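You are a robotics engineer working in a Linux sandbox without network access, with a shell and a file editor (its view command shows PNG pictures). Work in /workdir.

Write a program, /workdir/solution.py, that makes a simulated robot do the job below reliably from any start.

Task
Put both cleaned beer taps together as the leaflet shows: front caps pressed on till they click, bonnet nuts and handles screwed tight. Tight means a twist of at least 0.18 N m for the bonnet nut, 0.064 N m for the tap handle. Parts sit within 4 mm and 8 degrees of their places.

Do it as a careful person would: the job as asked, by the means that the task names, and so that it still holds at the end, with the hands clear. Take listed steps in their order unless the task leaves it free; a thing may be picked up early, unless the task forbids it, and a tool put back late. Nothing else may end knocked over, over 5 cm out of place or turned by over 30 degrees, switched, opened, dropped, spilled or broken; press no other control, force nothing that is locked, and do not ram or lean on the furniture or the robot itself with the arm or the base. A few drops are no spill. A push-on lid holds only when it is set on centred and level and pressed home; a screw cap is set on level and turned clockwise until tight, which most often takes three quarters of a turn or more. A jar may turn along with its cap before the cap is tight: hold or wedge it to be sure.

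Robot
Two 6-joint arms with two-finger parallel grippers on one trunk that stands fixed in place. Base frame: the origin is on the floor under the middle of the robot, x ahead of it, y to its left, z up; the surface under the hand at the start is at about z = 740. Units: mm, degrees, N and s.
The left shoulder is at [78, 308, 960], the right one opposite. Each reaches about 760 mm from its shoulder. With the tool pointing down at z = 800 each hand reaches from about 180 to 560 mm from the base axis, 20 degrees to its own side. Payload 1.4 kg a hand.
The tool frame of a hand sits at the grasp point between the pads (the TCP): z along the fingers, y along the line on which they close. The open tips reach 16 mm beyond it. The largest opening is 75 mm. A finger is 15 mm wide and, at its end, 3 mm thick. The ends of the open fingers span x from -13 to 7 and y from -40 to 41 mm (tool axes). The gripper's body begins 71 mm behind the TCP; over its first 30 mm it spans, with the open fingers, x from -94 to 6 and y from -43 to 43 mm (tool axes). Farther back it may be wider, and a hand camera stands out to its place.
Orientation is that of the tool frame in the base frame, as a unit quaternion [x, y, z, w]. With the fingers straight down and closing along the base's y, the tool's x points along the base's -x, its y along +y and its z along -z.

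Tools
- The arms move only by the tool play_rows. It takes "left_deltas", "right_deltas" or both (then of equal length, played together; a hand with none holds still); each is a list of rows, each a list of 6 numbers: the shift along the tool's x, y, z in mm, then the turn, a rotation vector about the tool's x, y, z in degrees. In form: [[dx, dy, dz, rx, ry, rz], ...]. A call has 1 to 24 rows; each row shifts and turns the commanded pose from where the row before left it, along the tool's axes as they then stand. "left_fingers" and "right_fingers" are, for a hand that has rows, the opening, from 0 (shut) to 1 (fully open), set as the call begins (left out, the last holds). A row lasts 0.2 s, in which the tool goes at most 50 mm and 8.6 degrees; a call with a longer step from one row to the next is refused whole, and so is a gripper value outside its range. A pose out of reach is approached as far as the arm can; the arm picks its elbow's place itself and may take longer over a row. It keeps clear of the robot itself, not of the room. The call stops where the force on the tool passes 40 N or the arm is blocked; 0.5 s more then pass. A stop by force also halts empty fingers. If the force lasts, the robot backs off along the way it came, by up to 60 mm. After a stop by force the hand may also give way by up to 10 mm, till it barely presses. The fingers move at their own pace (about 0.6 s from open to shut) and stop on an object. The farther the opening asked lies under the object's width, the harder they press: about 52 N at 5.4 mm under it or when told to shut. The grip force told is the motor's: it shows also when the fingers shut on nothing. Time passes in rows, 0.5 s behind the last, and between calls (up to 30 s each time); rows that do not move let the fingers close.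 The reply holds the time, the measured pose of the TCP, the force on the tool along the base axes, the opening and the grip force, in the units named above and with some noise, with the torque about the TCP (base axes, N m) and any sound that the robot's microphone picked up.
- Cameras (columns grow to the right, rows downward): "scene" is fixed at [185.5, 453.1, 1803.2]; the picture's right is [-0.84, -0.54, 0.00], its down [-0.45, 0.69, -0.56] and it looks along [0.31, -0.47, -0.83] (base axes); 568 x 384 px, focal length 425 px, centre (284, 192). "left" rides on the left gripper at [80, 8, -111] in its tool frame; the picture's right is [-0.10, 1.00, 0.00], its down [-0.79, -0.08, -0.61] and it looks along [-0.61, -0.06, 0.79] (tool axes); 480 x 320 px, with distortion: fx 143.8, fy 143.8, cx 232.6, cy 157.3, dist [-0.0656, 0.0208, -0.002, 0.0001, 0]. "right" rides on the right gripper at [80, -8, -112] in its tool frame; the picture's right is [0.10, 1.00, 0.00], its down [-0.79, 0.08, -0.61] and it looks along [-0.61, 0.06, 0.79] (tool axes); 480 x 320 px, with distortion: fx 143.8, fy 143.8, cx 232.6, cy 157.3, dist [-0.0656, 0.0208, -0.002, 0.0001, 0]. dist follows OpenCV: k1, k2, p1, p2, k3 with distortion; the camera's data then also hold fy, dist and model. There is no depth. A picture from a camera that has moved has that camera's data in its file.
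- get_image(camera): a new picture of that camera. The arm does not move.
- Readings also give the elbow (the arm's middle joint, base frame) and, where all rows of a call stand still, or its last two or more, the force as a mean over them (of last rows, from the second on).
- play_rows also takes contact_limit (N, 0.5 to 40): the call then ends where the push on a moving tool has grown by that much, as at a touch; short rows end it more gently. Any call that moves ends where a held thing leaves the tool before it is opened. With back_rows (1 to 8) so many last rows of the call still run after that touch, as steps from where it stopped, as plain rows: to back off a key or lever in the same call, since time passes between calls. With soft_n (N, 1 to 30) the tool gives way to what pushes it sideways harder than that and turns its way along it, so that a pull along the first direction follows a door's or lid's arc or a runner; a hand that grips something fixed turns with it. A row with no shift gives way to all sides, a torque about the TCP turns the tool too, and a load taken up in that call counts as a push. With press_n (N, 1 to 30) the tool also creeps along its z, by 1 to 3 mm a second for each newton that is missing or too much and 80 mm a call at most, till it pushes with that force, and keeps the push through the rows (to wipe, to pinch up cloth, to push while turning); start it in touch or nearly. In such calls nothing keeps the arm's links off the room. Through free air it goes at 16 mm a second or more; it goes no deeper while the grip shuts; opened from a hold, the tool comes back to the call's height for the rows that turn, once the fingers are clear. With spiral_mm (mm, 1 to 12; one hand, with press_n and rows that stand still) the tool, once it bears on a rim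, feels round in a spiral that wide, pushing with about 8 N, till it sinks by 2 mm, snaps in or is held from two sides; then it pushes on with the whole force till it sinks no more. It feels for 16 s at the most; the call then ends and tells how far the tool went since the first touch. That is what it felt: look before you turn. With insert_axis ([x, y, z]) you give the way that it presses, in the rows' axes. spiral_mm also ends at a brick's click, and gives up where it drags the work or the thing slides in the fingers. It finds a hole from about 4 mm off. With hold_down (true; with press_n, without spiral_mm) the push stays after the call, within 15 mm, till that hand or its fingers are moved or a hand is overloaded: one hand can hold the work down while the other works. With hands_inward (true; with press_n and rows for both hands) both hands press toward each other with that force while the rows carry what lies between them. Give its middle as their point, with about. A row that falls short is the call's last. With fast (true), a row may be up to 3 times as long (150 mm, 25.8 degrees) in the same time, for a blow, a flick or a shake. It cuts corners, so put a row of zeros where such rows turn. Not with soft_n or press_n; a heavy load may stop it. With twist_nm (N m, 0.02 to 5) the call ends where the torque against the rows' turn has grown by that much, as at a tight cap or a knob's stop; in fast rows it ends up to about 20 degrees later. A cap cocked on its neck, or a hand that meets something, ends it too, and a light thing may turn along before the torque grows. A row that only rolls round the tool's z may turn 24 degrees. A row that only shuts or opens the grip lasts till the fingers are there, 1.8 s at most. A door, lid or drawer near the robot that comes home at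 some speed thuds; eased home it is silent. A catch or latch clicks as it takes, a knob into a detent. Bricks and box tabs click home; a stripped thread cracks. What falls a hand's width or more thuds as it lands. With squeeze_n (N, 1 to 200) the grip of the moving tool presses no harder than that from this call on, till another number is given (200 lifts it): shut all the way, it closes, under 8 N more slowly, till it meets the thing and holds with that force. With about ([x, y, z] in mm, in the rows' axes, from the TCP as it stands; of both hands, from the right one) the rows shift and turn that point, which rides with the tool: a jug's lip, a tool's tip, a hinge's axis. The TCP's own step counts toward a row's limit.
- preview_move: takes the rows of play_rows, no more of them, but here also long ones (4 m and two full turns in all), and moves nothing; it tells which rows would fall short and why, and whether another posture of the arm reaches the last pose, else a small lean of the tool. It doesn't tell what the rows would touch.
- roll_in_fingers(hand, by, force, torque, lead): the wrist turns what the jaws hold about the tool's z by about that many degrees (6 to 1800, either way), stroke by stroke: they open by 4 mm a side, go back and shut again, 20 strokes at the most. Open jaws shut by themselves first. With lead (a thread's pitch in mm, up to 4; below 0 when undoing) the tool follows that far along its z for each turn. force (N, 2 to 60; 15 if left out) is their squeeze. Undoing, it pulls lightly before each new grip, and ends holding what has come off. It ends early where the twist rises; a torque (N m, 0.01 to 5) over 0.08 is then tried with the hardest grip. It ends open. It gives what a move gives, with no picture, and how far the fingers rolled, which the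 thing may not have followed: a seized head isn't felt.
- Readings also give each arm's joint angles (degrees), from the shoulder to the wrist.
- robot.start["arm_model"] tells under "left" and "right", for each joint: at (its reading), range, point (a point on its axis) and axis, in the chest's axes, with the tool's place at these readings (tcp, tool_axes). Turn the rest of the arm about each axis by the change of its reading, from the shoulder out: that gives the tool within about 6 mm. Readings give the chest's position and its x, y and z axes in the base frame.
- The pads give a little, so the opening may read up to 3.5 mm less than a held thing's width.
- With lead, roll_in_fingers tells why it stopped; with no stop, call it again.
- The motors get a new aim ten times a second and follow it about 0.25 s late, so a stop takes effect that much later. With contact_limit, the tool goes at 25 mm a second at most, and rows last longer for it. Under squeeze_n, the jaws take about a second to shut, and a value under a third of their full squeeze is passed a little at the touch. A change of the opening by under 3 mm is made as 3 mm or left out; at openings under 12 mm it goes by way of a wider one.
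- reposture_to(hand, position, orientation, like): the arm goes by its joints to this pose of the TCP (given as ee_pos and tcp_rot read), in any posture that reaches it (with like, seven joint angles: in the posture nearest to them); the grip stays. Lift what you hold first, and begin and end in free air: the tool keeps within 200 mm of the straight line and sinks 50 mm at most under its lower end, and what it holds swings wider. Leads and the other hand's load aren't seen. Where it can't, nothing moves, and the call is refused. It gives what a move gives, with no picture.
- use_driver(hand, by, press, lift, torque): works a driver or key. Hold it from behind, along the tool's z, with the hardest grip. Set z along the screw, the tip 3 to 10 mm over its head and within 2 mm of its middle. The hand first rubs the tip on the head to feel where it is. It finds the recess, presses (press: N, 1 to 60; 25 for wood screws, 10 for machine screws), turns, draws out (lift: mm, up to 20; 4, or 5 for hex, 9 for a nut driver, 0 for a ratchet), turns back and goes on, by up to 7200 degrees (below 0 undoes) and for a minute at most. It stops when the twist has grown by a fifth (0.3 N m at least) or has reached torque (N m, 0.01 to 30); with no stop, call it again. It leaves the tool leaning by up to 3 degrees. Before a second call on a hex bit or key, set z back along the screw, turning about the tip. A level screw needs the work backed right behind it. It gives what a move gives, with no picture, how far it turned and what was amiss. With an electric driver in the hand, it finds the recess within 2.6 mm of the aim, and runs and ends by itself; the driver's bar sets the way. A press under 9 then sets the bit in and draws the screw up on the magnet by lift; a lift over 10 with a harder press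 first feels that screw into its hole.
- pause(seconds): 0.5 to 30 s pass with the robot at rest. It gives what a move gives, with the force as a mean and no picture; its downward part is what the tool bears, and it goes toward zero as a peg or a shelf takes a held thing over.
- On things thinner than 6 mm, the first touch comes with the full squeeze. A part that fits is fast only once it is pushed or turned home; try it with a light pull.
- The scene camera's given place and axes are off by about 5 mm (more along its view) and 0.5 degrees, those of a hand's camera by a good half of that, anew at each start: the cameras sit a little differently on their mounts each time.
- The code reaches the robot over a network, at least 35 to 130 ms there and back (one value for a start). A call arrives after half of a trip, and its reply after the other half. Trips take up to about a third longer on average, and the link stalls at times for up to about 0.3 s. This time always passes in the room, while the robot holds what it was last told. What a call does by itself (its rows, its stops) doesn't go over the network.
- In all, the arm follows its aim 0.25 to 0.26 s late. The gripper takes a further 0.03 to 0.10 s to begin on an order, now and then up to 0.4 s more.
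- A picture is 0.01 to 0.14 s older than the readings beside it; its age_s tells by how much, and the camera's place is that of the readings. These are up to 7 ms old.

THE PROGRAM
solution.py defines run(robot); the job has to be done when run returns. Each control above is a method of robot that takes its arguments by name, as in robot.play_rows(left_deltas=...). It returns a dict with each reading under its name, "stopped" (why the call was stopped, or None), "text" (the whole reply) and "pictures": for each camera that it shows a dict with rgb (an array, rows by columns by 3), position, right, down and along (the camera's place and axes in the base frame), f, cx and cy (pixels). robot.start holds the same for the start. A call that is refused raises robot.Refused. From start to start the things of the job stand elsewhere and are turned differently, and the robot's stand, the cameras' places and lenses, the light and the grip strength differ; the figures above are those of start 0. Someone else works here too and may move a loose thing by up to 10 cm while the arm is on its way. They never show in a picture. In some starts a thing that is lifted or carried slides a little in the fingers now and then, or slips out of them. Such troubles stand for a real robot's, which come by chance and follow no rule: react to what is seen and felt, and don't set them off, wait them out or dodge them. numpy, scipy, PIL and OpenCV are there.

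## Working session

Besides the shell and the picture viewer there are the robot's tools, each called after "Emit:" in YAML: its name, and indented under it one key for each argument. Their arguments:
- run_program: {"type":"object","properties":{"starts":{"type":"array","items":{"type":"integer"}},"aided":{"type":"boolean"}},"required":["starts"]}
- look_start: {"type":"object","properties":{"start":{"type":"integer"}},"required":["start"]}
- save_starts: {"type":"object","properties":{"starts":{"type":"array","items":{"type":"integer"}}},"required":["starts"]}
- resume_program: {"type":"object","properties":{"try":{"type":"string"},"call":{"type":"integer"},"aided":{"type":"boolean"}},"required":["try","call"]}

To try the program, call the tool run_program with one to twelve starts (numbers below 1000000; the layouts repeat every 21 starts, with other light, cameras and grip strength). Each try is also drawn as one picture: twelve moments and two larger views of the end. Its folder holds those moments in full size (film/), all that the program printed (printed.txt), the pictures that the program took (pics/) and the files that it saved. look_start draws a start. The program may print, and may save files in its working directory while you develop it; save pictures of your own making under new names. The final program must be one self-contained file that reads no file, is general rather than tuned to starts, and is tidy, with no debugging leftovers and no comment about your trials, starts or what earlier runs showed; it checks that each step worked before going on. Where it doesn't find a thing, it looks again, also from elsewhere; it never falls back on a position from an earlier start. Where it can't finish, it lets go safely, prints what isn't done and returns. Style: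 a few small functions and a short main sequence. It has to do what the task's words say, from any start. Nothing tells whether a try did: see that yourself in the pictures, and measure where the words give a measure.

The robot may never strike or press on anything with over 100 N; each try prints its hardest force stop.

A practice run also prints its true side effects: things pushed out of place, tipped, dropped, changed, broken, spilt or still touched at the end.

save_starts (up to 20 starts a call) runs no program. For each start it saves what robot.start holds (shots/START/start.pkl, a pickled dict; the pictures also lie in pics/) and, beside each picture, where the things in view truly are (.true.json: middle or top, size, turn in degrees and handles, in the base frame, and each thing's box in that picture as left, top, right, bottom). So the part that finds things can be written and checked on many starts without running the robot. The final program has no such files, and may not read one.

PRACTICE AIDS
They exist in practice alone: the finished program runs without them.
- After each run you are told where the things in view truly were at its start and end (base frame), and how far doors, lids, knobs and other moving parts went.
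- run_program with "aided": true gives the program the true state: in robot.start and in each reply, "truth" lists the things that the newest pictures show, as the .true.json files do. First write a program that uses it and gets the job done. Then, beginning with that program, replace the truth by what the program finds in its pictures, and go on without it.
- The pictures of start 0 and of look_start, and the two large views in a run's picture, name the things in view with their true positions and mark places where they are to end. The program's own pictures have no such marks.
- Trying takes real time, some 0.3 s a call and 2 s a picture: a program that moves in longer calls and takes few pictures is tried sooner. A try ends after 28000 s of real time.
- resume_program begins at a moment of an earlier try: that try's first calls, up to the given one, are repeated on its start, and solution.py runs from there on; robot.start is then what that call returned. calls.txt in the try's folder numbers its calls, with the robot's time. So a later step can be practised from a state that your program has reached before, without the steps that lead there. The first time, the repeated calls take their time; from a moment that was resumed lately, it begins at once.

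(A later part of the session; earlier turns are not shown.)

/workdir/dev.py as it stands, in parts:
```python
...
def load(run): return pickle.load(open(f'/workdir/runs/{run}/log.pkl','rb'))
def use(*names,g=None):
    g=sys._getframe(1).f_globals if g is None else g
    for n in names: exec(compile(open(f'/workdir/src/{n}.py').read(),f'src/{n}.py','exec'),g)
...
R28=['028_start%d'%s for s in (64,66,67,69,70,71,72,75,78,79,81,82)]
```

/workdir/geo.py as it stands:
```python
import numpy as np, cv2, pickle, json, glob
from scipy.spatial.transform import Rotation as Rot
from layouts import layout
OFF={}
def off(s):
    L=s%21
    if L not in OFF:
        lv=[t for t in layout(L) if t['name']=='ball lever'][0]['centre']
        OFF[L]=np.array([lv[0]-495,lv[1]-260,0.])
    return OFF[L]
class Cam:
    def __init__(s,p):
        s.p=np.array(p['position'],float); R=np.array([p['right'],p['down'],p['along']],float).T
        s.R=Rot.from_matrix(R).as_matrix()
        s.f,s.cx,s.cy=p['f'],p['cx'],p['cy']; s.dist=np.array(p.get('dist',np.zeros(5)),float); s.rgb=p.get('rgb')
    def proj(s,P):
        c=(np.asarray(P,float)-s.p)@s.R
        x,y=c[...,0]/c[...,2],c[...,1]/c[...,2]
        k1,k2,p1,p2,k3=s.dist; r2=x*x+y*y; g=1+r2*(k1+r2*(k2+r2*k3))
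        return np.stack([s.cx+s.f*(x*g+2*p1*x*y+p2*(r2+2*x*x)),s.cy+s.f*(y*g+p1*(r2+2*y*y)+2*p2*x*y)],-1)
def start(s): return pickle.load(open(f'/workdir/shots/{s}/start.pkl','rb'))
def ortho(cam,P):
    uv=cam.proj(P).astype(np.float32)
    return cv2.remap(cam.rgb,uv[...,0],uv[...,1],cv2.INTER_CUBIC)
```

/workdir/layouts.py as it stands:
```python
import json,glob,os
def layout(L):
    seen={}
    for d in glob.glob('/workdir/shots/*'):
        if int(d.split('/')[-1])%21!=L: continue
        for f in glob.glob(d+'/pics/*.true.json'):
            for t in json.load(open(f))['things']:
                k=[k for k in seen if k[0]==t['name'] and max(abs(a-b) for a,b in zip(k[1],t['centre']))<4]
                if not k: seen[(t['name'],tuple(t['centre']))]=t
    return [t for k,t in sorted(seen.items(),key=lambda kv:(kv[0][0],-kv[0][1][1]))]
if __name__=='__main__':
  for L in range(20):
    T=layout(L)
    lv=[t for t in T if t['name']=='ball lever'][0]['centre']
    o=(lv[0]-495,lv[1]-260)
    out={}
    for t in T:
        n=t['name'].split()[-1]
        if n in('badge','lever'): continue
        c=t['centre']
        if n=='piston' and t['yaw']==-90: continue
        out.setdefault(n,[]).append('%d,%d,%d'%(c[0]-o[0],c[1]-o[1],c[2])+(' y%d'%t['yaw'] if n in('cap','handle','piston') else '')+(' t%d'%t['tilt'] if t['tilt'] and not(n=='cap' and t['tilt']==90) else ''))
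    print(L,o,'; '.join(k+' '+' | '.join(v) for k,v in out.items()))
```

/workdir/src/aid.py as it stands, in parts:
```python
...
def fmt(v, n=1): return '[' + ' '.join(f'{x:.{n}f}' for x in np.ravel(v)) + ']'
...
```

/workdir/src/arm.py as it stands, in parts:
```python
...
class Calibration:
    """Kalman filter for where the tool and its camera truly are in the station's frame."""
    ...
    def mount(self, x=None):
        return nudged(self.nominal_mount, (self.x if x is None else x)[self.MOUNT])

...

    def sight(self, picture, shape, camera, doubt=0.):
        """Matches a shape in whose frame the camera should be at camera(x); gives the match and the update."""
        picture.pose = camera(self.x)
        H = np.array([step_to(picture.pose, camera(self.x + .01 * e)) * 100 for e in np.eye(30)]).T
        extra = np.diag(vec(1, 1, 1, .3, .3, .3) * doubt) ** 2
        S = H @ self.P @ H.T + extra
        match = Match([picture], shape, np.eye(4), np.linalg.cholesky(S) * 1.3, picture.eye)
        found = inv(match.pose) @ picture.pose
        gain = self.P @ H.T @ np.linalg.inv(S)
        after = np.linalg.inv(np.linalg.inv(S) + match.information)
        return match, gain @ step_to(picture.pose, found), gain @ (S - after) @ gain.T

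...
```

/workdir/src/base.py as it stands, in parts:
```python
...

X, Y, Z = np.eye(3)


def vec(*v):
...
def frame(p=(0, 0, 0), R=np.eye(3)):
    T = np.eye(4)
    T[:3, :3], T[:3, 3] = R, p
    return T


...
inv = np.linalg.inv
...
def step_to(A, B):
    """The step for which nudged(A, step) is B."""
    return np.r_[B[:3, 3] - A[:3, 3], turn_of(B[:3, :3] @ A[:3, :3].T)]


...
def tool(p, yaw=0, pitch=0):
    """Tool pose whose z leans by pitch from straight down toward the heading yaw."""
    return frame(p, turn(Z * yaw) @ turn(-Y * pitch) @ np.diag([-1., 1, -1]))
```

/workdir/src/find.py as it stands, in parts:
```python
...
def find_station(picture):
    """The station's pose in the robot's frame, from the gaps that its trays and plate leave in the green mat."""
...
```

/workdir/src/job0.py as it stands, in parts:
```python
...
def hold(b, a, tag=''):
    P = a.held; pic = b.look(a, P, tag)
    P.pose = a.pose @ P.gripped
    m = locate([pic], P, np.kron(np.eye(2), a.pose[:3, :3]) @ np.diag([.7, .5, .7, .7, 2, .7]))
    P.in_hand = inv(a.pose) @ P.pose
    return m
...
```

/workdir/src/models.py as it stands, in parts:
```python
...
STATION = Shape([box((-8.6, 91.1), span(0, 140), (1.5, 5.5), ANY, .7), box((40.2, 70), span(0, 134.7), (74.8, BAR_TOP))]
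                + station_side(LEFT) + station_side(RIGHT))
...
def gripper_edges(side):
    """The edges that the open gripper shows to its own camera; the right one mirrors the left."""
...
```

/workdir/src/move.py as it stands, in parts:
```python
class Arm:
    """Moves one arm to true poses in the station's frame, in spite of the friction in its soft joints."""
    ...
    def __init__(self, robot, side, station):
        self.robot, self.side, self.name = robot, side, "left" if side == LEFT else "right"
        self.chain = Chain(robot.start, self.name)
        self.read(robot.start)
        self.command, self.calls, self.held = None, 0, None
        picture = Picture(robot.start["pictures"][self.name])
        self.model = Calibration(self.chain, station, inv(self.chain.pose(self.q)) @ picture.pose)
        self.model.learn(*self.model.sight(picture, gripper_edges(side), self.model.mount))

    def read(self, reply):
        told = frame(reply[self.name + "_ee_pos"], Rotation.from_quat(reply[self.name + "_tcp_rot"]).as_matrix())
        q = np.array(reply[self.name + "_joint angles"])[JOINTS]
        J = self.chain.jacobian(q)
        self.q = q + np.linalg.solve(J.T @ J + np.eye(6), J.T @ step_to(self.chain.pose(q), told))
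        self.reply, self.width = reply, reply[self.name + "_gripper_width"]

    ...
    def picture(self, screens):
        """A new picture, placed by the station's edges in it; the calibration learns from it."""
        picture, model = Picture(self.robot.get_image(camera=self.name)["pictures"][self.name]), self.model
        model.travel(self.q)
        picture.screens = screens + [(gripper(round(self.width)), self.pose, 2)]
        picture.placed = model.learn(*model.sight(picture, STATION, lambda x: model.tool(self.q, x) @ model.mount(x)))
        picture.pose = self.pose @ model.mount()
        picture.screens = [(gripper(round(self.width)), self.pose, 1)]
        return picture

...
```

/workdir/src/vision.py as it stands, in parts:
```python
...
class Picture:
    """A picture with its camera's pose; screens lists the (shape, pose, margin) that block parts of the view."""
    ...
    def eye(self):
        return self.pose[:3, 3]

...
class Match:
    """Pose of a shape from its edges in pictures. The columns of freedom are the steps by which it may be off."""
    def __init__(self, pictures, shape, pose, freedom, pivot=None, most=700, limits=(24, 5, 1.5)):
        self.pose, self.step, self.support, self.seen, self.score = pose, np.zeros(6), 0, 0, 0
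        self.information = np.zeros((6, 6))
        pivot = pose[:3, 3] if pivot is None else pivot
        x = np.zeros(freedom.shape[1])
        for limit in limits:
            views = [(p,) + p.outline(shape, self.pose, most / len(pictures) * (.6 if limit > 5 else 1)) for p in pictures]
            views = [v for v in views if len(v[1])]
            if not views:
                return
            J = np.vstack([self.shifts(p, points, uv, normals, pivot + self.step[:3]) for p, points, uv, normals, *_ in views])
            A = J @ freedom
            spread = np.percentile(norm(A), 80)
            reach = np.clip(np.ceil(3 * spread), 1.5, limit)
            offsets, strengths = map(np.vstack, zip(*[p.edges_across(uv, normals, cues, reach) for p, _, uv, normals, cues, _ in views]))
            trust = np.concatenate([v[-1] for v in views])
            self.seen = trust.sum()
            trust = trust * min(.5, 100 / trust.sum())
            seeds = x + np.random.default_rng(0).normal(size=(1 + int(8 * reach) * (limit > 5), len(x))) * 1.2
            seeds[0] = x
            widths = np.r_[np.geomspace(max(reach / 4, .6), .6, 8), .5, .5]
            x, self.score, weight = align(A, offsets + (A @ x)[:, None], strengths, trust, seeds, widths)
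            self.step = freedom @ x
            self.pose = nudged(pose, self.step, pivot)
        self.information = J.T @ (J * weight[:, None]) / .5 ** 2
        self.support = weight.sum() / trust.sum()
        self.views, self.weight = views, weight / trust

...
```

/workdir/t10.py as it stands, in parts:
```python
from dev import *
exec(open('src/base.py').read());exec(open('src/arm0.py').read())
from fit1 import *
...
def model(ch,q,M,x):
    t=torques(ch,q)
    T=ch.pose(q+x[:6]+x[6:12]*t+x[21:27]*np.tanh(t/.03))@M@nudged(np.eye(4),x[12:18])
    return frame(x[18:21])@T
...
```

View /workdir/start0/pics/000_scene.png

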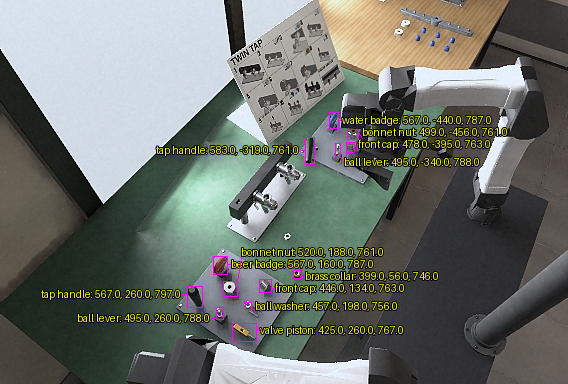

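```bash
cd /workdir; df -h . | tail -1; ls runs/028_start64 | head -20; ls runs/028_start64/pics | wc -l; du -sh runs/028_start64/*; for r in 014_start10 015_start1 016_start1 017_start1 021_start1 022_start1 023_start1 024_start1 025_start1; do echo == $r; cut -c1-210 runs/$r/printed.txt | head -22; done
```

```text
/dev/vda        252G  3.9G   78G   5% /
calls.txt
film
film.png
log.pkl
pics
printed.txt
solution.py
86
4.0K	runs/028_start64/calls.txt
2.8M	runs/028_start64/film
1.5M	runs/028_start64/film.png
20M	runs/028_start64/log.pkl
8.2M	runs/028_start64/pics
4.0K	runs/028_start64/printed.txt
52K	runs/028_start64/solution.py
== 014_start10
from 012_start10capon
[-34 58 100] y-90 t90
Traceback (most recent call last):
  File "solution.py", line 762, in run
    try: main(R)
         ~~~~^^^
  File "solution.py", line 909, in main
    b.travel(a, T(-75)); b.look(a, P, 'loose'); say(tr(b, P), fmt(a.q)); a.fingers(0); a.line(T(-52), speed=8); b.look(a, P); a.settle(T(-50), (2, 1, 1))
    ~~~~~~~~^^^^^^^^^^^
  File "solution.py", line 705, in travel
    raise Trouble("no clear way")
<run_path>.Trouble: no clear way
real 3 cpu 2
== 015_start1
from 013_start1lever
ball lever right loc [-0.7 -0.6 0.1 0.3 0.6 0.0] 0.63 w 6.8 G err [-0.4 -0.0 0.2 -0.4 -0.2 0.1]
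[-0.5 -0.4 0.0 -0.7 -0.4 -0.7] 1 [-0.8 -58.0 144.0] [0 -59 144] y-81 t1
-3 [-0.5 -59.2 130.9] [-1 -58 132] y-80 t0 []
-12 [0.0 -58.6 129.3] [0 -58 130] y-80 t1 []
[0 -58 130] y-80 t0
ball washer left loc [0.1 0.2 0.2 0.1 0.1 0.0] 0.62 w 14.4 G err [-0.8 -0.0 -0.4 0.5 -0.3 -0.2]
 mate [0.7 0.7 0.8] 0 0.63 [-1.4 59.9 181.8] [-2 60 182] y-49 t11 | [1.0 -0.6 -4.6] [0.5 1.5 -11.0 0.6 -0.3 -0.1] []
SAVED washeron call 99 t 230.6
32 [-0.9 56.9 148.7] [-1 57 149] y-49 t3 [-1 57 137] y-119 t2 []
43 [0.8 58.9 137.8] [0 59 138] y-49 t1 [0 59 137] y-117 t2 []
[1 59 137] y-49 t3 [0 59 137] y-116 t3
SAVED washer call 107 t None
bonnet nut left loc [-0.6 -0.2 0.7 0.0 -0.2 0.0] 0.52 w 31.5 G err [-0.8 0.0 -0.3 0.2 -0.2 0.0]
 mate [0.5 0.4 0.1] 1 0.55 [-2.1 59.8 186.0] [-2 59 185] y-101 t6 | [-1.1 0.6 -7.2] [-1.9 2.1 -13.7 0.6 0.3 -0.2] []
SAVED nuton call 131 t 272.7
42 [-1.6 58.1 139.8] [-1 57 139] y-100 t2 [-1 58 137] y-111 t2 []
53 [0.7 57.7 136.1] [1 57 136] y-101 t1 [0 57 137] y-108 t0 []
[1 57 136] y-100 t1 [0 57 137] y-107 t0
SAVED nut call 139 t None
real 142 cpu 5
== 016_start1
from 013_start1cap
ball lever left loc [-1.1 -0.0 0.5 0.6 0.7 -0.8] 0.60 w 6.5 G err [-0.1 0.0 0.3 0.4 -0.5 -0.3]
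[-0.8 -0.3 -0.4 -0.5 0.6 0.6] 1 [-0.5 58.0 143.6] [0 58 143] y-89 t1
SAVED leverabove call 132 t None
-3 [-0.7 57.7 131.6] [0 58 131] y-89 t1 []
-12 [-0.6 59.1 129.4] [1 58 130] y-89 t1 []
[1 58 130] y-89 t0
SAVED lever call 140 t None
ball washer left loc [0.2 0.3 0.1 0.1 0.1 0.0] 0.59 w 14.4 G err [0.8 -0.0 -1.4 0.1 -1.1 -0.2]
 mate [-0.2 -0.3 -0.8] 1 0.58 [-2.2 58.9 172.1] [-3 59 172] y-50 t10 | [3.0 -0.6 -2.6] [8.7 -2.1 0.1 -0.4 -2.1 -0.3] []
  blocked [8 57 171] y-49 t4
 mate [-0.4 0.0 1.5] 1 0.64 [-2.4 59.2 174.4] [-4 59 174] y-49 t10 | [1.6 -1.1 -2.3] [8.6 -2.8 0.1 -0.6 -2.0 0.1] []
  blocked [8 57 171] y-49 t4
 mate [-0.4 0.1 0.6] 1 0.63 [-2.3 59.3 173.6] [-3 59 174] y-49 t9 | [2.4 -0.1 -2.6] [7.9 -2.6 0.0 -0.8 -1.7 0.1] []
  blocked [7 56 171] y-49 t4
 mate [0.2 0.0 0.7] 2 0.67 [-1.7 59.1 173.7] [-3 59 174] y-49 t9 | [1.2 -1.2 -3.5] [1.1 0.4 -9.6 -0.1 -0.1 0.2] []
SAVED washeron call 210 t 280.6
32 [1.3 58.0 140.8] [0 58 141] y-49 t3 [0 58 130] y-90 t0 []
43 [1.3 58.2 131.3] [1 59 132] y-49 t0 [1 58 130] y-90 t0 []
[0 58 130] y-48 t0 [1 58 130] y-90 t0
SAVED washer call 218 t None
bonnet nut left loc [-0.9 -0.2 1.0 -0.2 -0.3 0.0] 0.57 w 31.5 G err [-0.5 0.0 1.0 0.4 -1.2 -0.1]
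== 017_start1
from 016_start1nut
[0 58 133] y-102 t0
stroke 32.3 13.8 tq [0.08, 0.05, 0.09] F [-5.4, 0.2, -0.4] lag [0.1 -0.5 0.6 -0.8 -0.2 0.0] [0.1 1.2 -1.4 0.4 0.5 0.1] [] [0 58 133] y168 t0
stroke 32.3 10.1 tq [0.0, 0.08, 0.08] F [-5.1, 0.8, 0.4] lag [0.1 -0.5 1.2 -1.2 0.0 -0.0] [0.7 0.7 1.1 0.1 0.6 0.2] [] [0 58 133] y79 t0
stroke 32.3 13.6 tq [0.0, 0.16, 0.1] F [-5.3, 1.3, -0.6] lag [0.1 -0.3 0.5 -0.8 -0.5 -0.4] [-0.3 2.3 -1.0 0.5 0.7 0.6] [] [0 58 132] y-10 t0
stroke 32.7 9.6 tq [0.04, 0.06, 0.06] F [-5.0, 1.4, 0.0] lag [0.3 -0.3 0.5 -0.8 -0.1 0.1] [0.1 2.4 -0.3 0.3 0.5 0.2] [] [0 58 132] y-100 t0
stroke 32.7 10.1 tq [0.04, 0.01, 0.09] F [-4.4, -0.4, 0.1] lag [0.1 -0.6 1.0 -1.1 0.0 0.2] [0.4 0.9 -0.9 0.3 0.6 -0.0] [] [0 58 131] y170 t0
stroke 32.7 9.9 tq [0.04, 0.04, 0.08] F [-5.1, 1.1, 0.1] lag [0.3 -0.7 1.1 -1.4 0.1 0.2] [0.6 2.2 -0.6 0.2 0.8 0.1] [] [0 58 131] y81 t0
stroke 32.7 10.7 tq [0.0, 0.03, 0.07] F [-4.7, 1.0, -0.4] lag [0.2 -0.6 0.8 -1.1 -0.3 0.0] [0.2 2.2 -1.7 0.6 0.7 0.3] [] [0 58 131] y-8 t0
stroke 32.7 10.1 tq [0.06, 0.01, 0.07] F [-5.6, -0.3, 0.6] lag [0.1 -0.8 1.4 -1.6 -0.1 0.4] [0.4 1.5 -0.6 0.5 0.8 -0.1] [] [0 58 130] y-96 t0
SAVED nutturned call 344 t None
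real 166 cpu 4
== 021_start1
from 019_start1tight
stroke 31.5 24.5  0.54 w31.5 [3.0 0.7 0.4] [0 58 129] y-121 t0 
brass collar left loc [0.7 -0.2 0.2 -0.2 0.0 0.0] 0.70 w 18.6 G err [-0.7 -0.0 0.8 -0.0 -0.3 -0.0]
SAVED collarup call 416 t None
-8 2.5 0 1.5 OK  [-2.7 1.5 2.2] [0.2 3.8 -0.5] [0.1 -0.1 -12.1]
-16 2.5 0 1.5 OK  [-2.7 1.5 2.7] [0.3 1.2 -2.1] [1.0 0.5 -10.4]
-9 2.5 0.3 1.5 OK  [-2.5 1.0 3.6] [-0.1 1.7 -2.5] [0.4 0.7 -8.6]
-16 2.5 0.3 1.5 OK  [-2.6 1.8 4.1] [-1.5 0.5 -2.1] [0.5 0.2 -8.9]
-8 2.5 0 -1.5 OK  [-3.1 -1.4 3.2] [-1.0 -0.6 -2.0] [0.1 0.6 -8.5]
-16 2.5 0 -1.5 OK  [-3.0 -1.3 3.6] [-0.4 0.6 -1.3] [1.0 -0.1 -9.0]
-9 2.5 0.3 -1.5 OK  [-2.3 -0.9 3.8] [-0.6 0.4 -1.9] [0.7 -0.5 -8.3]
-16 2.5 0.3 -1.5 OK  [-3.5 0.2 4.0] [-0.7 0.1 -2.5] [0.9 0.6 -8.2]
-8 2.5 0 2.7 no  [-6.0 3.9 0.7] [-1.9 6.0 -0.9] [3.9 7.8 -1.2]
-16 2.5 0 2.7 no  [-3.7 9.2 4.8] [-0.9 7.5 0.0] [5.4 8.3 -0.9]
-9 2.5 0.3 2.7 no  [-3.1 8.5 4.6] [-0.9 5.7 -0.5] [2.5 7.8 -1.1]
-16 2.5 0.3 2.7 no  [-4.8 6.6 1.8] [-1.3 7.4 -0.3] [2.2 10.5 -3.3]
-8 2.5 0 -2.7 no  [-4.4 6.3 3.7] [-2.2 2.0 -1.4] [0.1 1.8 -6.0]
-16 2.5 0 -2.7 OK  [-3.6 4.2 3.1] [-2.4 2.0 -2.3] [0.4 2.1 -7.6]
-9 2.5 0.3 -2.7 no  [-6.3 5.8 1.5] [-2.5 1.6 -1.3] [0.3 1.2 -5.9]
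-16 2.5 0.3 -2.7 no  [-7.2 6.0 0.8] [-2.4 1.6 -1.6] [2.7 2.7 -1.0]
SAVED collarup2 call 648 t None
real 612 cpu 7
== 022_start1
from 021_start1collarup
-8 2.5 0 2.4 OK  [-2.4 2.1 1.8] [0.6 1.3 -2.5] [0.4 1.5 -11.5]
-16 2.5 0 2.4 OK  [-2.4 2.3 2.1] [0.8 0.6 -3.4] [0.7 1.3 -10.7]
-9 2.5 0.3 2.4 OK  [-3.1 2.6 2.4] [0.5 -0.4 -4.7] [0.5 0.7 -10.3]
-16 2.5 0.3 2.4 OK  [-2.1 2.1 2.3] [0.9 -0.1 -3.9] [0.9 -0.1 -10.6]
-8 2.5 0 -2.4 OK  [-2.4 -1.8 2.6] [0.2 -1.1 -1.8] [0.1 -0.6 -10.6]
-16 2.5 0 -2.4 OK  [-2.5 -2.9 2.1] [0.8 -1.8 -4.3] [0.6 -1.6 -10.8]
-9 2.5 0.3 -2.4 OK  [-2.8 -2.1 2.2] [1.0 -1.1 -5.0] [0.4 -1.5 -10.6]
-16 2.5 0.3 -2.4 OK  [-2.8 -2.0 2.4] [1.1 -1.1 -4.2] [0.7 -1.1 -10.4]
-8 2.5 0 3.3 OK  [-2.7 3.6 2.5] [0.6 0.7 -6.7] [0.8 1.3 -11.8]
-16 2.5 0 3.3 OK  [-2.9 3.3 2.2] [0.6 1.9 -2.1] [1.3 1.0 -11.1]
-9 2.5 0.3 3.3 OK  [-2.4 3.4 1.9] [0.8 0.4 -2.7] [0.6 1.0 -10.3]
-16 2.5 0.3 3.3 no  [-3.3 3.5 1.8] [0.6 2.8 -0.2] [2.5 1.6 -2.6]
-8 2.5 0 -3.3 OK  [-2.9 -3.2 2.7] [0.6 -1.0 -1.9] [0.2 -0.9 -10.3]
-16 2.5 0 -3.3 OK  [-3.2 -3.0 1.8] [1.0 -1.9 -4.8] [0.3 -1.4 -11.5]
-9 2.5 0.3 -3.3 OK  [-2.6 -3.6 3.2] [0.8 -2.2 -4.2] [0.5 -1.7 -10.6]
-16 2.5 0.3 -3.3 OK  [-2.3 -2.6 2.5] [0.6 -3.1 -1.9] [1.0 -2.3 -11.2]
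real 483 cpu 6
== 023_start1
from 021_start1collarup
 mate [-0.5 0.2 -0.3] 1 0.63 [-2.8 59.9 172.6] [-4 60 172] y10 t6 | [0.8 1.5 -13.4] [] [1.4 58.4 157.1] [1 59 157] y10 t1 
20 [1.4 57.7 149.7] [0 58 150] y10 t1 [1 58 130] y-90 t0 []
28 [1.7 57.7 145.9] [1 58 146] y10 t0 [1 58 130] y-90 t0 []
[1 58 146] y10 t0 [1 58 130] y-90 t0
SAVED collar call 435 t None
tap handle right loc [1.2 1.9 -0.9 -0.6 0.3 0.0] 0.75 w 20.5 G err [0.6 0.0 -0.0 -0.5 -0.9 0.0]
 mate [0.8 -1.0 1.0] 1 0.55 [-5.6 51.1 214.5] [-8 49 215] y-110 t8 | [3.9 0.6 -7.2] [] [3.0 59.6 203.7] [0 58 205] y-111 t0 [1 58 130] y-90 t0
 mate [2.7 3.4 1.0] 3 0.60 [-5.8 53.5 214.0] [-11 47 214] y-110 t9 | [5.0 1.8 -7.9] [] [3.3 59.9 203.7] [1 58 205] y-111 t0 [1 58 130] y-90 t0
 mate [0.2 0.1 -0.8] 1 0.67 [-5.0 53.8 213.0] [-8 52 214] y-110 t9 | [5.8 -0.1 -6.9] [] [3.9 61.9 203.0] [1 58 205] y-111 t0 [1 58 130] y-90 t0
 mate [-0.1 0.0 -0.5] 1 0.64 [-6.1 52.3 213.1] [-10 50 214] y-111 t9 | [3.0 0.2 -5.8] [] [2.1 59.2 205.6] [-1 57 207] y-111 t2 [1 58 130] y-90 t0
SAVED handleon call 527 t None
[3.3 62.1 202.8] [0 58 205] y-112 t0 [1 58 130] y-90 t0
[1 58 205] y-112 t0 [1 58 130] y-90 t0 right [0.58 0.47 -0.66]
SAVED handle call 532 t None
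real 335 cpu 5
== 024_start1
from 023_start1handle
20.9 9.7  0.08 w20.9 [-1.9 0.5 -2.6] [1 58 205] y160 t0 [1 58 130] y-90 t0
21.3 7.6  0.04 w21.3 [-0.9 0.8 -0.8] [1 58 204] y71 t0 [1 58 130] y-90 t0
21.3 18.5  0.07 w21.3 [-0.6 0.9 -0.1] [1 58 204] y-18 t0 [1 58 130] y-90 t0
21.3 10.3  0.06 w21.3 [-1.4 1.7 0.4] [1 58 204] y-103 t0 [1 58 130] y-90 t0
21.7 6.7  0.12 w21.7 [-1.2 0.7 -0.7] [1 58 203] y169 t0 [1 58 130] y-90 t0
21.7 11.5  0.06 w21.7 [-1.5 0.8 -2.1] [1 58 203] y80 t0 [1 58 130] y-90 t0
22.0 7.9  0.11 w22.0 [-1.3 1.4 -0.9] [1 58 203] y-7 t0 [1 58 130] y-90 t0
SAVED h6 call 583 t None
22.0 10.1  0.07 w22.0 [-1.2 1.1 -0.6] [1 58 203] y-96 t0 [1 58 130] y-90 t0
SAVED h7 call 590 t None
22.0 12.1  0.11 w22.0 [-1.7 1.1 -0.3] [1 58 202] y176 t0 [1 58 130] y-90 t0
SAVED h8 call 597 t None
22.4 10.9  0.08 w22.0 [0.0 0.7 0.7] [1 58 202] y87 t0 [1 58 130] y-90 t0
SAVED h9 call 604 t None
22.0 9.3  0.05 w22.0 [-1.1 1.0 -1.6] [1 58 202] y-1 t0 [1 58 130] y-90 t0
SAVED h10 call 612 t None
22.0 9.9  0.08 w22.0 [-1.1 0.5 -0.9] [1 58 201] y-90 t0 [1 58 130] y-90 t0
SAVED h11 call 621 t None
21.7 8.4  0.08 w21.7 [-0.7 0.4 -3.6] [1 58 201] y-178 t0 [1 58 130] y-90 t0
SAVED h12 call 629 t None
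22.0 6.6  0.09 w22.0 [-1.4 0.6 0.9] [1 58 201] y95 t0 [1 58 130] y-90 t0
== 025_start1
from 024_start1htight
22.0 10.5  0.22 w21.7 0.12 w22.0 0.18 w21.7 [-2.0 0.1 -1.7] [1 58 200] y-110 t0 [-60 -240 48] y-90 t0
22.0 10.6  0.23 w21.7 0.17 w22.0 0.15 w22.0 [-1.3 -0.8 -0.2] [1 58 200] y-110 t0 [-60 -240 48] y-90 t0
22.0 19.4  0.31 w21.7 0.44 w22.0 0.24 w22.0 [-0.5 0.6 1.2] [1 58 200] y-110 t0 [-60 -240 48] y-90 t0
21.7 23.4  0.38 w21.7 0.53 w21.7 0.31 w21.7 [-1.7 0.2 0.2] [1 58 200] y-110 t0 [-60 -240 48] y-90 t0
21.3 28.4  0.43 w21.3 0.68 w21.7 0.33 w21.3 [-1.6 -0.5 -0.9] [1 58 200] y-110 t0 [-60 -240 48] y-90 t0
21.7 36.3  0.5 w21.3 0.81 w21.7 0.39 w21.7 [-1.5 -0.4 -0.5] [1 58 200] y-110 t0 [-60 -240 48] y-90 t0
21.7 50.2  0.63 w21.3 1.09 w21.3 0.6 w22.0 [0.6 2.2 -0.1] [1 58 200] y-111 t0 [-60 -240 48] y-90 t0
21.7 50.2  0.62 w21.3 1.08 w21.7 0.85 w21.7 [3.2 5.1 1.1] [1 58 200] y-111 t0 [-60 -240 48] y-90 t0
real 170 cpu 3
```

```bash
cd /workdir; python3 - <<'E'
from layouts import layout
import geo
for L in range(20):
    T=layout(L);o=geo.off(L)
    print(L,o[:2],[(t['name'][0],int(t['centre'][0]-o[0]-555),int(t['centre'][1]-o[1]+100),t['yaw'],t['tilt']) for t in T if 'badge' in t['name']])
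E
tail -5 runs/026_start1/calls.txt; python3 -c "
import pickle;s=pickle.load(open('/workdir/shots/0/start.pkl','rb'));print(s['arm_model']['left']['range'])"
```

```text
0 [0. 0.] [('b', 12, 260, -90.0, 0), ('w', 12, -340, -90.0, 0)]
1 [-50. 150.] [('b', 12, 260, -90.0, 0), ('w', 12, -340, -90.0, 0)]
2 [-50.  50.] [('b', 12, 260, -90.0, 0), ('w', 12, -340, -90.0, 0)]
3 [-50. 100.] [('b', 12, 260, -90.0, 0), ('w', 12, -340, -90.0, 0)]
4 [-50. 150.] [('b', 12, 260, -90.0, 0), ('w', 12, -340, -90.0, 0)]
5 [-50.  50.] [('b', 12, 260, -90.0, 0), ('w', 12, -340, -90.0, 0)]
6 [  0. 100.] [('b', 12, 260, -90.0, 0), ('w', 12, -340, -90.0, 0)]
7 [0. 0.] [('b', 12, 260, -90.0, 0), ('w', 12, -340, -90.0, 0)]
8 [-50. 100.] [('b', 12, 260, -90.0, 0), ('w', 12, -340, -90.0, 0)]
9 [-50.   0.] [('b', 12, 260, -90.0, 0), ('w', 12, -340, -90.0, 0)]
10 [  0. 100.] [('b', 12, 260, -90.0, 0), ('w', 12, -340, -90.0, 0)]
11 [-50.  50.] [('b', 12, 260, -90.0, 0), ('w', 12, -340, -90.0, 0)]
12 [-50.  50.] [('b', 12, 260, -90.0, 0), ('w', 12, -340, -90.0, 0)]
13 [-50. 100.] [('b', 12, 260, -90.0, 0), ('w', 12, -340, -90.0, 0)]
14 [-50.  50.] [('b', 12, 260, -90.0, 0), ('w', 12, -340, -90.0, 0)]
15 [  0. 100.] [('b', 12, 260, -90.0, 0), ('w', 12, -340, -90.0, 0)]
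16 [-50.  50.] [('b', 12, 260, -90.0, 0), ('w', 12, -340, -90.0, 0)]
17 [  0. -50.] [('b', 12, 260, -90.0, 0), ('w', 12, -340, -90.0, 0)]
18 [-50. 150.] [('b', 12, 260, -90.0, 0), ('w', 12, -340, -90.0, 0)]
19 [-50. 100.] [('b', 12, 260, -90.0, 0), ('w', 12, -340, -90.0, 0)]
703 1010.8 s play_rows
704 1012.3 s play_rows
705 1012.3 s get_image
706 1013.2 s reposture_to
707 1015.2 s play_rows
[[-148.0, 173.0], [-88.0, 118.0], [0.0, 0.0], [2.0, 175.0], [-88.0, 88.0], [2.0, 178.0], [-118.0, 118.0]]
```

```bash
cd /workdir; export OMP_NUM_THREADS=1 OPENBLAS_NUM_THREADS=1
cat > t53.py <<'E'
from dev import *
use('base','vision','models','arm','move','find','bench','aid')
R27=['027_start%d'%s for s in (45,46,49,50,51,53,54,57,58,61)]
for run in (R27+R28)[int(sys.argv[1])::2]:
    D=load(run);O=D['notes'][0][2]
    class R:
        start=D['start']
        def get_image(s,camera): return s.next
    r=R();S=find_station(Picture(D['start']['pictures']['scene']))
    out=[run,fmt(S[:3,3]-O)]
    for side,name in ((1,'left'),(-1,'right')):
        a=Arm(r,side,S);sup=[];n=0
        for f,kw,rep in D['log']:
            if 'left_ee_pos' in rep and f!='get_image': a.read(rep)
            if f=='get_image' and kw['camera']==name and n<9:
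                r.next=rep;p=a.picture([]);sup.append(a.model.match.support*100);n+=1
        out.append(fmt(sup,0))
    print(*out)
E
(python3 t53.py 0 > o0.txt & python3 t53.py 1 > o1.txt; wait); cat o0.txt o1.txt | sort
```

```text
027_start45 [-0.8 -11.9 0.0] [56 63 65 61 61 63] [56 60 58 59 59 53]
027_start46 [6.4 -10.7 0.0] [66 66 67 68 68 66] [57 61 58 59 61 58]
027_start49 [-11.0 -13.1 0.0] [59 61 65 58 57 65] [61 67 62 66 62 62]
027_start50 [-2.2 -0.4 0.0] [59 64 67 66 65 68] [59 67 62 60 57 69]
027_start51 [-0.7 9.0 0.0] [58 64 63 59 58 64] [52 58 58 56 51 50]
027_start53 [2.3 10.9 0.0] [57 63 61 56 58 62] [60 66 62 61 57 53]
027_start54 [-0.2 1.4 0.0] [56 62 58 52 59 66] [58 61 60 63 57 55]
027_start57 [-6.3 -22.5 0.0] [59 60 64 61 61 63] [56 61 59 63 61 60]
027_start58 [7.1 0.4 0.0] [58 67 65 58 56 66] [50 61 55 59 57 54]
027_start61 [-4.1 -2.4 0.0] [58 64 63 66 64 65] [59 69 67 61 61 63]
028_start64 [6.1 -0.2 0.0] [63 63 66 60 62 62 65 66 49] [64 65 69 62 62 65 65 57 65]
028_start66 [7.4 -8.6 0.0] [64 64 67 66 67 65 65 53 0] [59 57 64 59 61 61 59 53 63]
028_start67 [3.0 1.2 0.0] [59 60 61 57 58 62 65 64 54] [59 59 64 68 60 62 63 51 53]
028_start69 [-1.4 11.0 0.0] [62 62 66 65 67 66 66 59 60] [54 55 64 58 59 55 58 41 60]
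028_start70 [4.4 -8.4 0.0] [61 60 62 64 58 56 68 51 56] [61 62 65 57 63 63 63 64 59]
028_start71 [-2.4 -7.2 0.0] [64 63 67 68 65 70 67 57 62] [57 57 65 65 62 63 61]
028_start72 [3.5 17.0 0.0] [57 58 61 65 58 58 61 49 58] [58 58 59 53 64 62 58]
028_start75 [-12.0 -5.6 0.0] [61 61 65 63 61 64 65 54 54] [62 62 62 53 63 60 62 59 53]
028_start78 [7.6 -0.1 0.0] [54 55 59 54 55 56 59 51 46] [63 64 68 70 66 60 61 41 29]
028_start79 [-3.4 0.9 0.0] [57 56 63 65 57 64 65 48 57] [59 58 62 61 62 62 59 45 39]
028_start81 [-2.4 4.8 0.0] [63 63 66 56 66 65 64 62 63] [61 61 66 59 63 64 62]
028_start82 [-0.4 8.6 0.0] [62 61 66 65 65 67 67 64 59] [60 60 67 66 63 62 62 58 63]
```

```bash
cd /workdir; export OMP_NUM_THREADS=1 OPENBLAS_NUM_THREADS=1; mkdir -p old; cp -r src old/src5; python3 - <<'E'
import re
def sub(f,a,b):
    s=open(f).read();assert s.count(a)==1,(f,a,s.count(a));open(f,'w').write(s.replace(a,b))
s=open('src/arm.py').read()
i=s.index('    def sight(')
s=s[:i]+'''    def sight(self, picture, shape, camera, x, P):
        """The match of the shape in the picture, and the filter's state after it."""
        picture.pose = camera(x)
        H = np.array([step_to(picture.pose, camera(x + .01 * e)) * 100 for e in np.eye(30)]).T
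        S = H @ P @ H.T
        match = Match([picture], shape, np.eye(4), np.linalg.cholesky(S) * 1.3, picture.eye)
        gain, after = P @ H.T @ inv(S), inv(inv(S) + match.information)
        return match, x + gain @ step_to(picture.pose, inv(match.pose) @ picture.pose), P - gain @ (S - after) @ gain.T

    def learn(self, picture, shape, camera, searches=0):
        """Learns from a shape in whose frame the camera stands at camera(x); searches more widely if it fits badly."""
        best = self.sight(picture, shape, camera, self.x, self.P)
        doubt, good = np.r_[self.SPREAD[self.BASE] * .7, np.zeros(24)], max(.54, best[0].support + .07)
        for _ in range(searches):
            if best[0].support < .54 and best[0].seen > 200:
                other = self.sight(picture, shape, camera, RANDOM.normal(self.x, doubt), self.P + np.diag(doubt ** 2))
                best = other if other[0].support > good else best
        self.support = best[0].support
        if self.support > .4:
            _, self.x, self.P = best
        return self.support > .4


'''
open('src/arm.py','w').write(s)
sub('src/move.py','self.model.learn(*self.model.sight(picture, gripper_edges(side), self.model.mount))','self.model.learn(picture, gripper_edges(side), self.model.mount)')
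sub('src/move.py','model.learn(*model.sight(picture, STATION, lambda x: model.tool(self.q, x) @ model.mount(x)))','model.learn(picture, STATION, lambda x: model.tool(self.q, x) @ model.mount(x), searches=4)')
sub('src/vision.py','np.random.default_rng(0).normal(','RANDOM.normal(')
sub('src/base.py','X, Y, Z = np.eye(3)\n','X, Y, Z = np.eye(3)\nRANDOM = np.random.default_rng(0)\n')
E
cat > t53.py <<'E'
from dev import *
use('base','vision','models','arm','move','find','bench','aid')
R27=['027_start%d'%s for s in (45,46,49,50,51,53,54,57,58,61)]
_s=Calibration.sight;cnt=[]
def sight(*a): r=_s(*a);cnt.append(r[0]);return r
Calibration.sight=sight
for run in (R27+R28)[int(sys.argv[1])::2]:
    D=load(run);O=D['notes'][0][2]
    class R:
        start=D['start']
        def get_image(s,camera): return s.next
    r=R();out=[run];t=time.time()
    for side,name in ((1,'left'),(-1,'right')):
      for k in range(4):
        S=frame(O+RANDOM.normal(size=3)*(15,15,0)*(k>0))
        a=Arm(r,side,S);sup=[];n=0
        for f,kw,rep in D['log']:
            if 'left_ee_pos' in rep and f!='get_image': a.read(rep)
            if f=='get_image' and kw['camera']==name and n<(3 if k else 99):
                cnt.clear();r.next=rep;p=a.picture([]);n+=1
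                if len(cnt)>1 or a.model.support<.45: sup.append(f'{n}:{cnt[0].support*100:.0f}>{a.model.support*100:.0f}/{len(cnt)}s{cnt[0].seen:.0f}')
        if sup: out.append(f'{name[0]}{k}[{" ".join(sup)}]')
    print(*out,f'{time.time()-t:.0f}s')
E
(python3 t53.py 0 > o0.txt & python3 t53.py 1 > o1.txt; wait); cat o0.txt o1.txt | sort | cut -c1-420
```

```text
027_start45 r0[6:54>54/5s708] 3s
027_start46 3s
027_start49 3s
027_start50 3s
027_start51 r0[1:53>53/5s927 5:52>52/5s1093 6:50>50/5s787] r1[1:53>53/5s927] r2[1:52>52/5s930] r3[1:52>52/5s922] 6s
027_start53 3s
027_start54 l0[4:52>52/5s926] 4s
027_start57 3s
027_start58 r0[1:50>50/5s906] r1[1:49>49/5s902] r2[1:50>50/5s894] r3[1:50>50/5s901] 5s
027_start61 3s
028_start64 l0[9:49>49/5s268 12:48>48/5s903 14:52>52/5s400 17:50>50/5s793 20:52>52/5s760] 7s
028_start66 l0[8:52>52/5s656 9:0>0/1s0 11:50>50/5s888 16:41>41/5s407 17:51>51/5s622 19:51>51/5s918] r0[8:54>54/5s574 10:49>49/5s734 11:47>47/5s763 13:49>49/5s758 16:50>50/5s667] 9s
028_start67 l0[11:53>53/5s912 14:45>45/5s592 17:45>45/5s566 20:53>53/5s1156] r0[8:52>52/5s928 9:54>54/5s326 10:51>51/5s875 11:51>51/5s846 13:47>47/5s673 16:46>46/5s547] 9s
028_start69 l0[14:49>49/5s581] r0[8:41>41/5s335 10:47>47/5s876 11:42>42/5s990 13:42>42/5s1069 16:50>50/5s1077 17:52>52/5s1084 18:52>52/5s1036 19:52>52/5s676] r2[1:52>52/5s944 2:51>51/5s949] 9s
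028_start70 l0[8:52>52/5s555 10:53>53/5s318 11:48>48/5s813 13:47>47/5s814 14:49>49/5s578 16:51>51/5s1229] r0[11:48>48/5s332 13:51>51/5s903 16:48>48/5s844 19:51>51/5s1108] 9s
028_start71 r1[1:52>52/5s913 2:51>51/5s910] 5s
028_start72 l0[8:48>48/5s666 10:50>50/5s304 13:48>48/5s656 14:51>51/5s597 16:51>51/5s947 17:50>50/5s646 19:52>52/5s966 20:54>54/5s952] r0[4:54>54/5s297] 8s
028_start75 l0[8:53>53/5s989 11:47>47/5s624 12:0>0/1s0 15:0>0/1s0 20:53>53/5s693] r0[4:53>53/5s300 9:53>53/5s316 11:51>51/5s940 13:51>51/5s878] 7s
028_start78 l0[4:54>54/5s445 8:51>51/5s376 9:46>46/5s391 10:45>45/5s320 11:46>46/5s712 12:53>53/5s1070 13:42>42/5s369 14:49>49/5s1037 16:47>47/5s831] r0[8:41>41/1s193 9:29>29/1s190 10:52>52/5s321 11:53>53/5s553 13:53>53/5s732 16:49>49/5s893 22:52>52/5s860] 10s
028_start79 l0[8:48>48/5s879 10:51>51/5s367 11:49>49/5s702 13:49>49/5s1094 14:51>51/5s747 16:53>53/5s912 17:51>51/5s1010] r0[8:45>45/5s277 9:39>39/5s242 10:49>49/5s773 11:53>53/5s349 13:49>49/5s1026 16:51>51/5s791 19:53>53/5s899] 10s
028_start81 l0[10:48>48/5s400] 4s
028_start82 r0[10:49>49/5s868 13:52>52/5s734 16:52>52/5s1030] 6s
```

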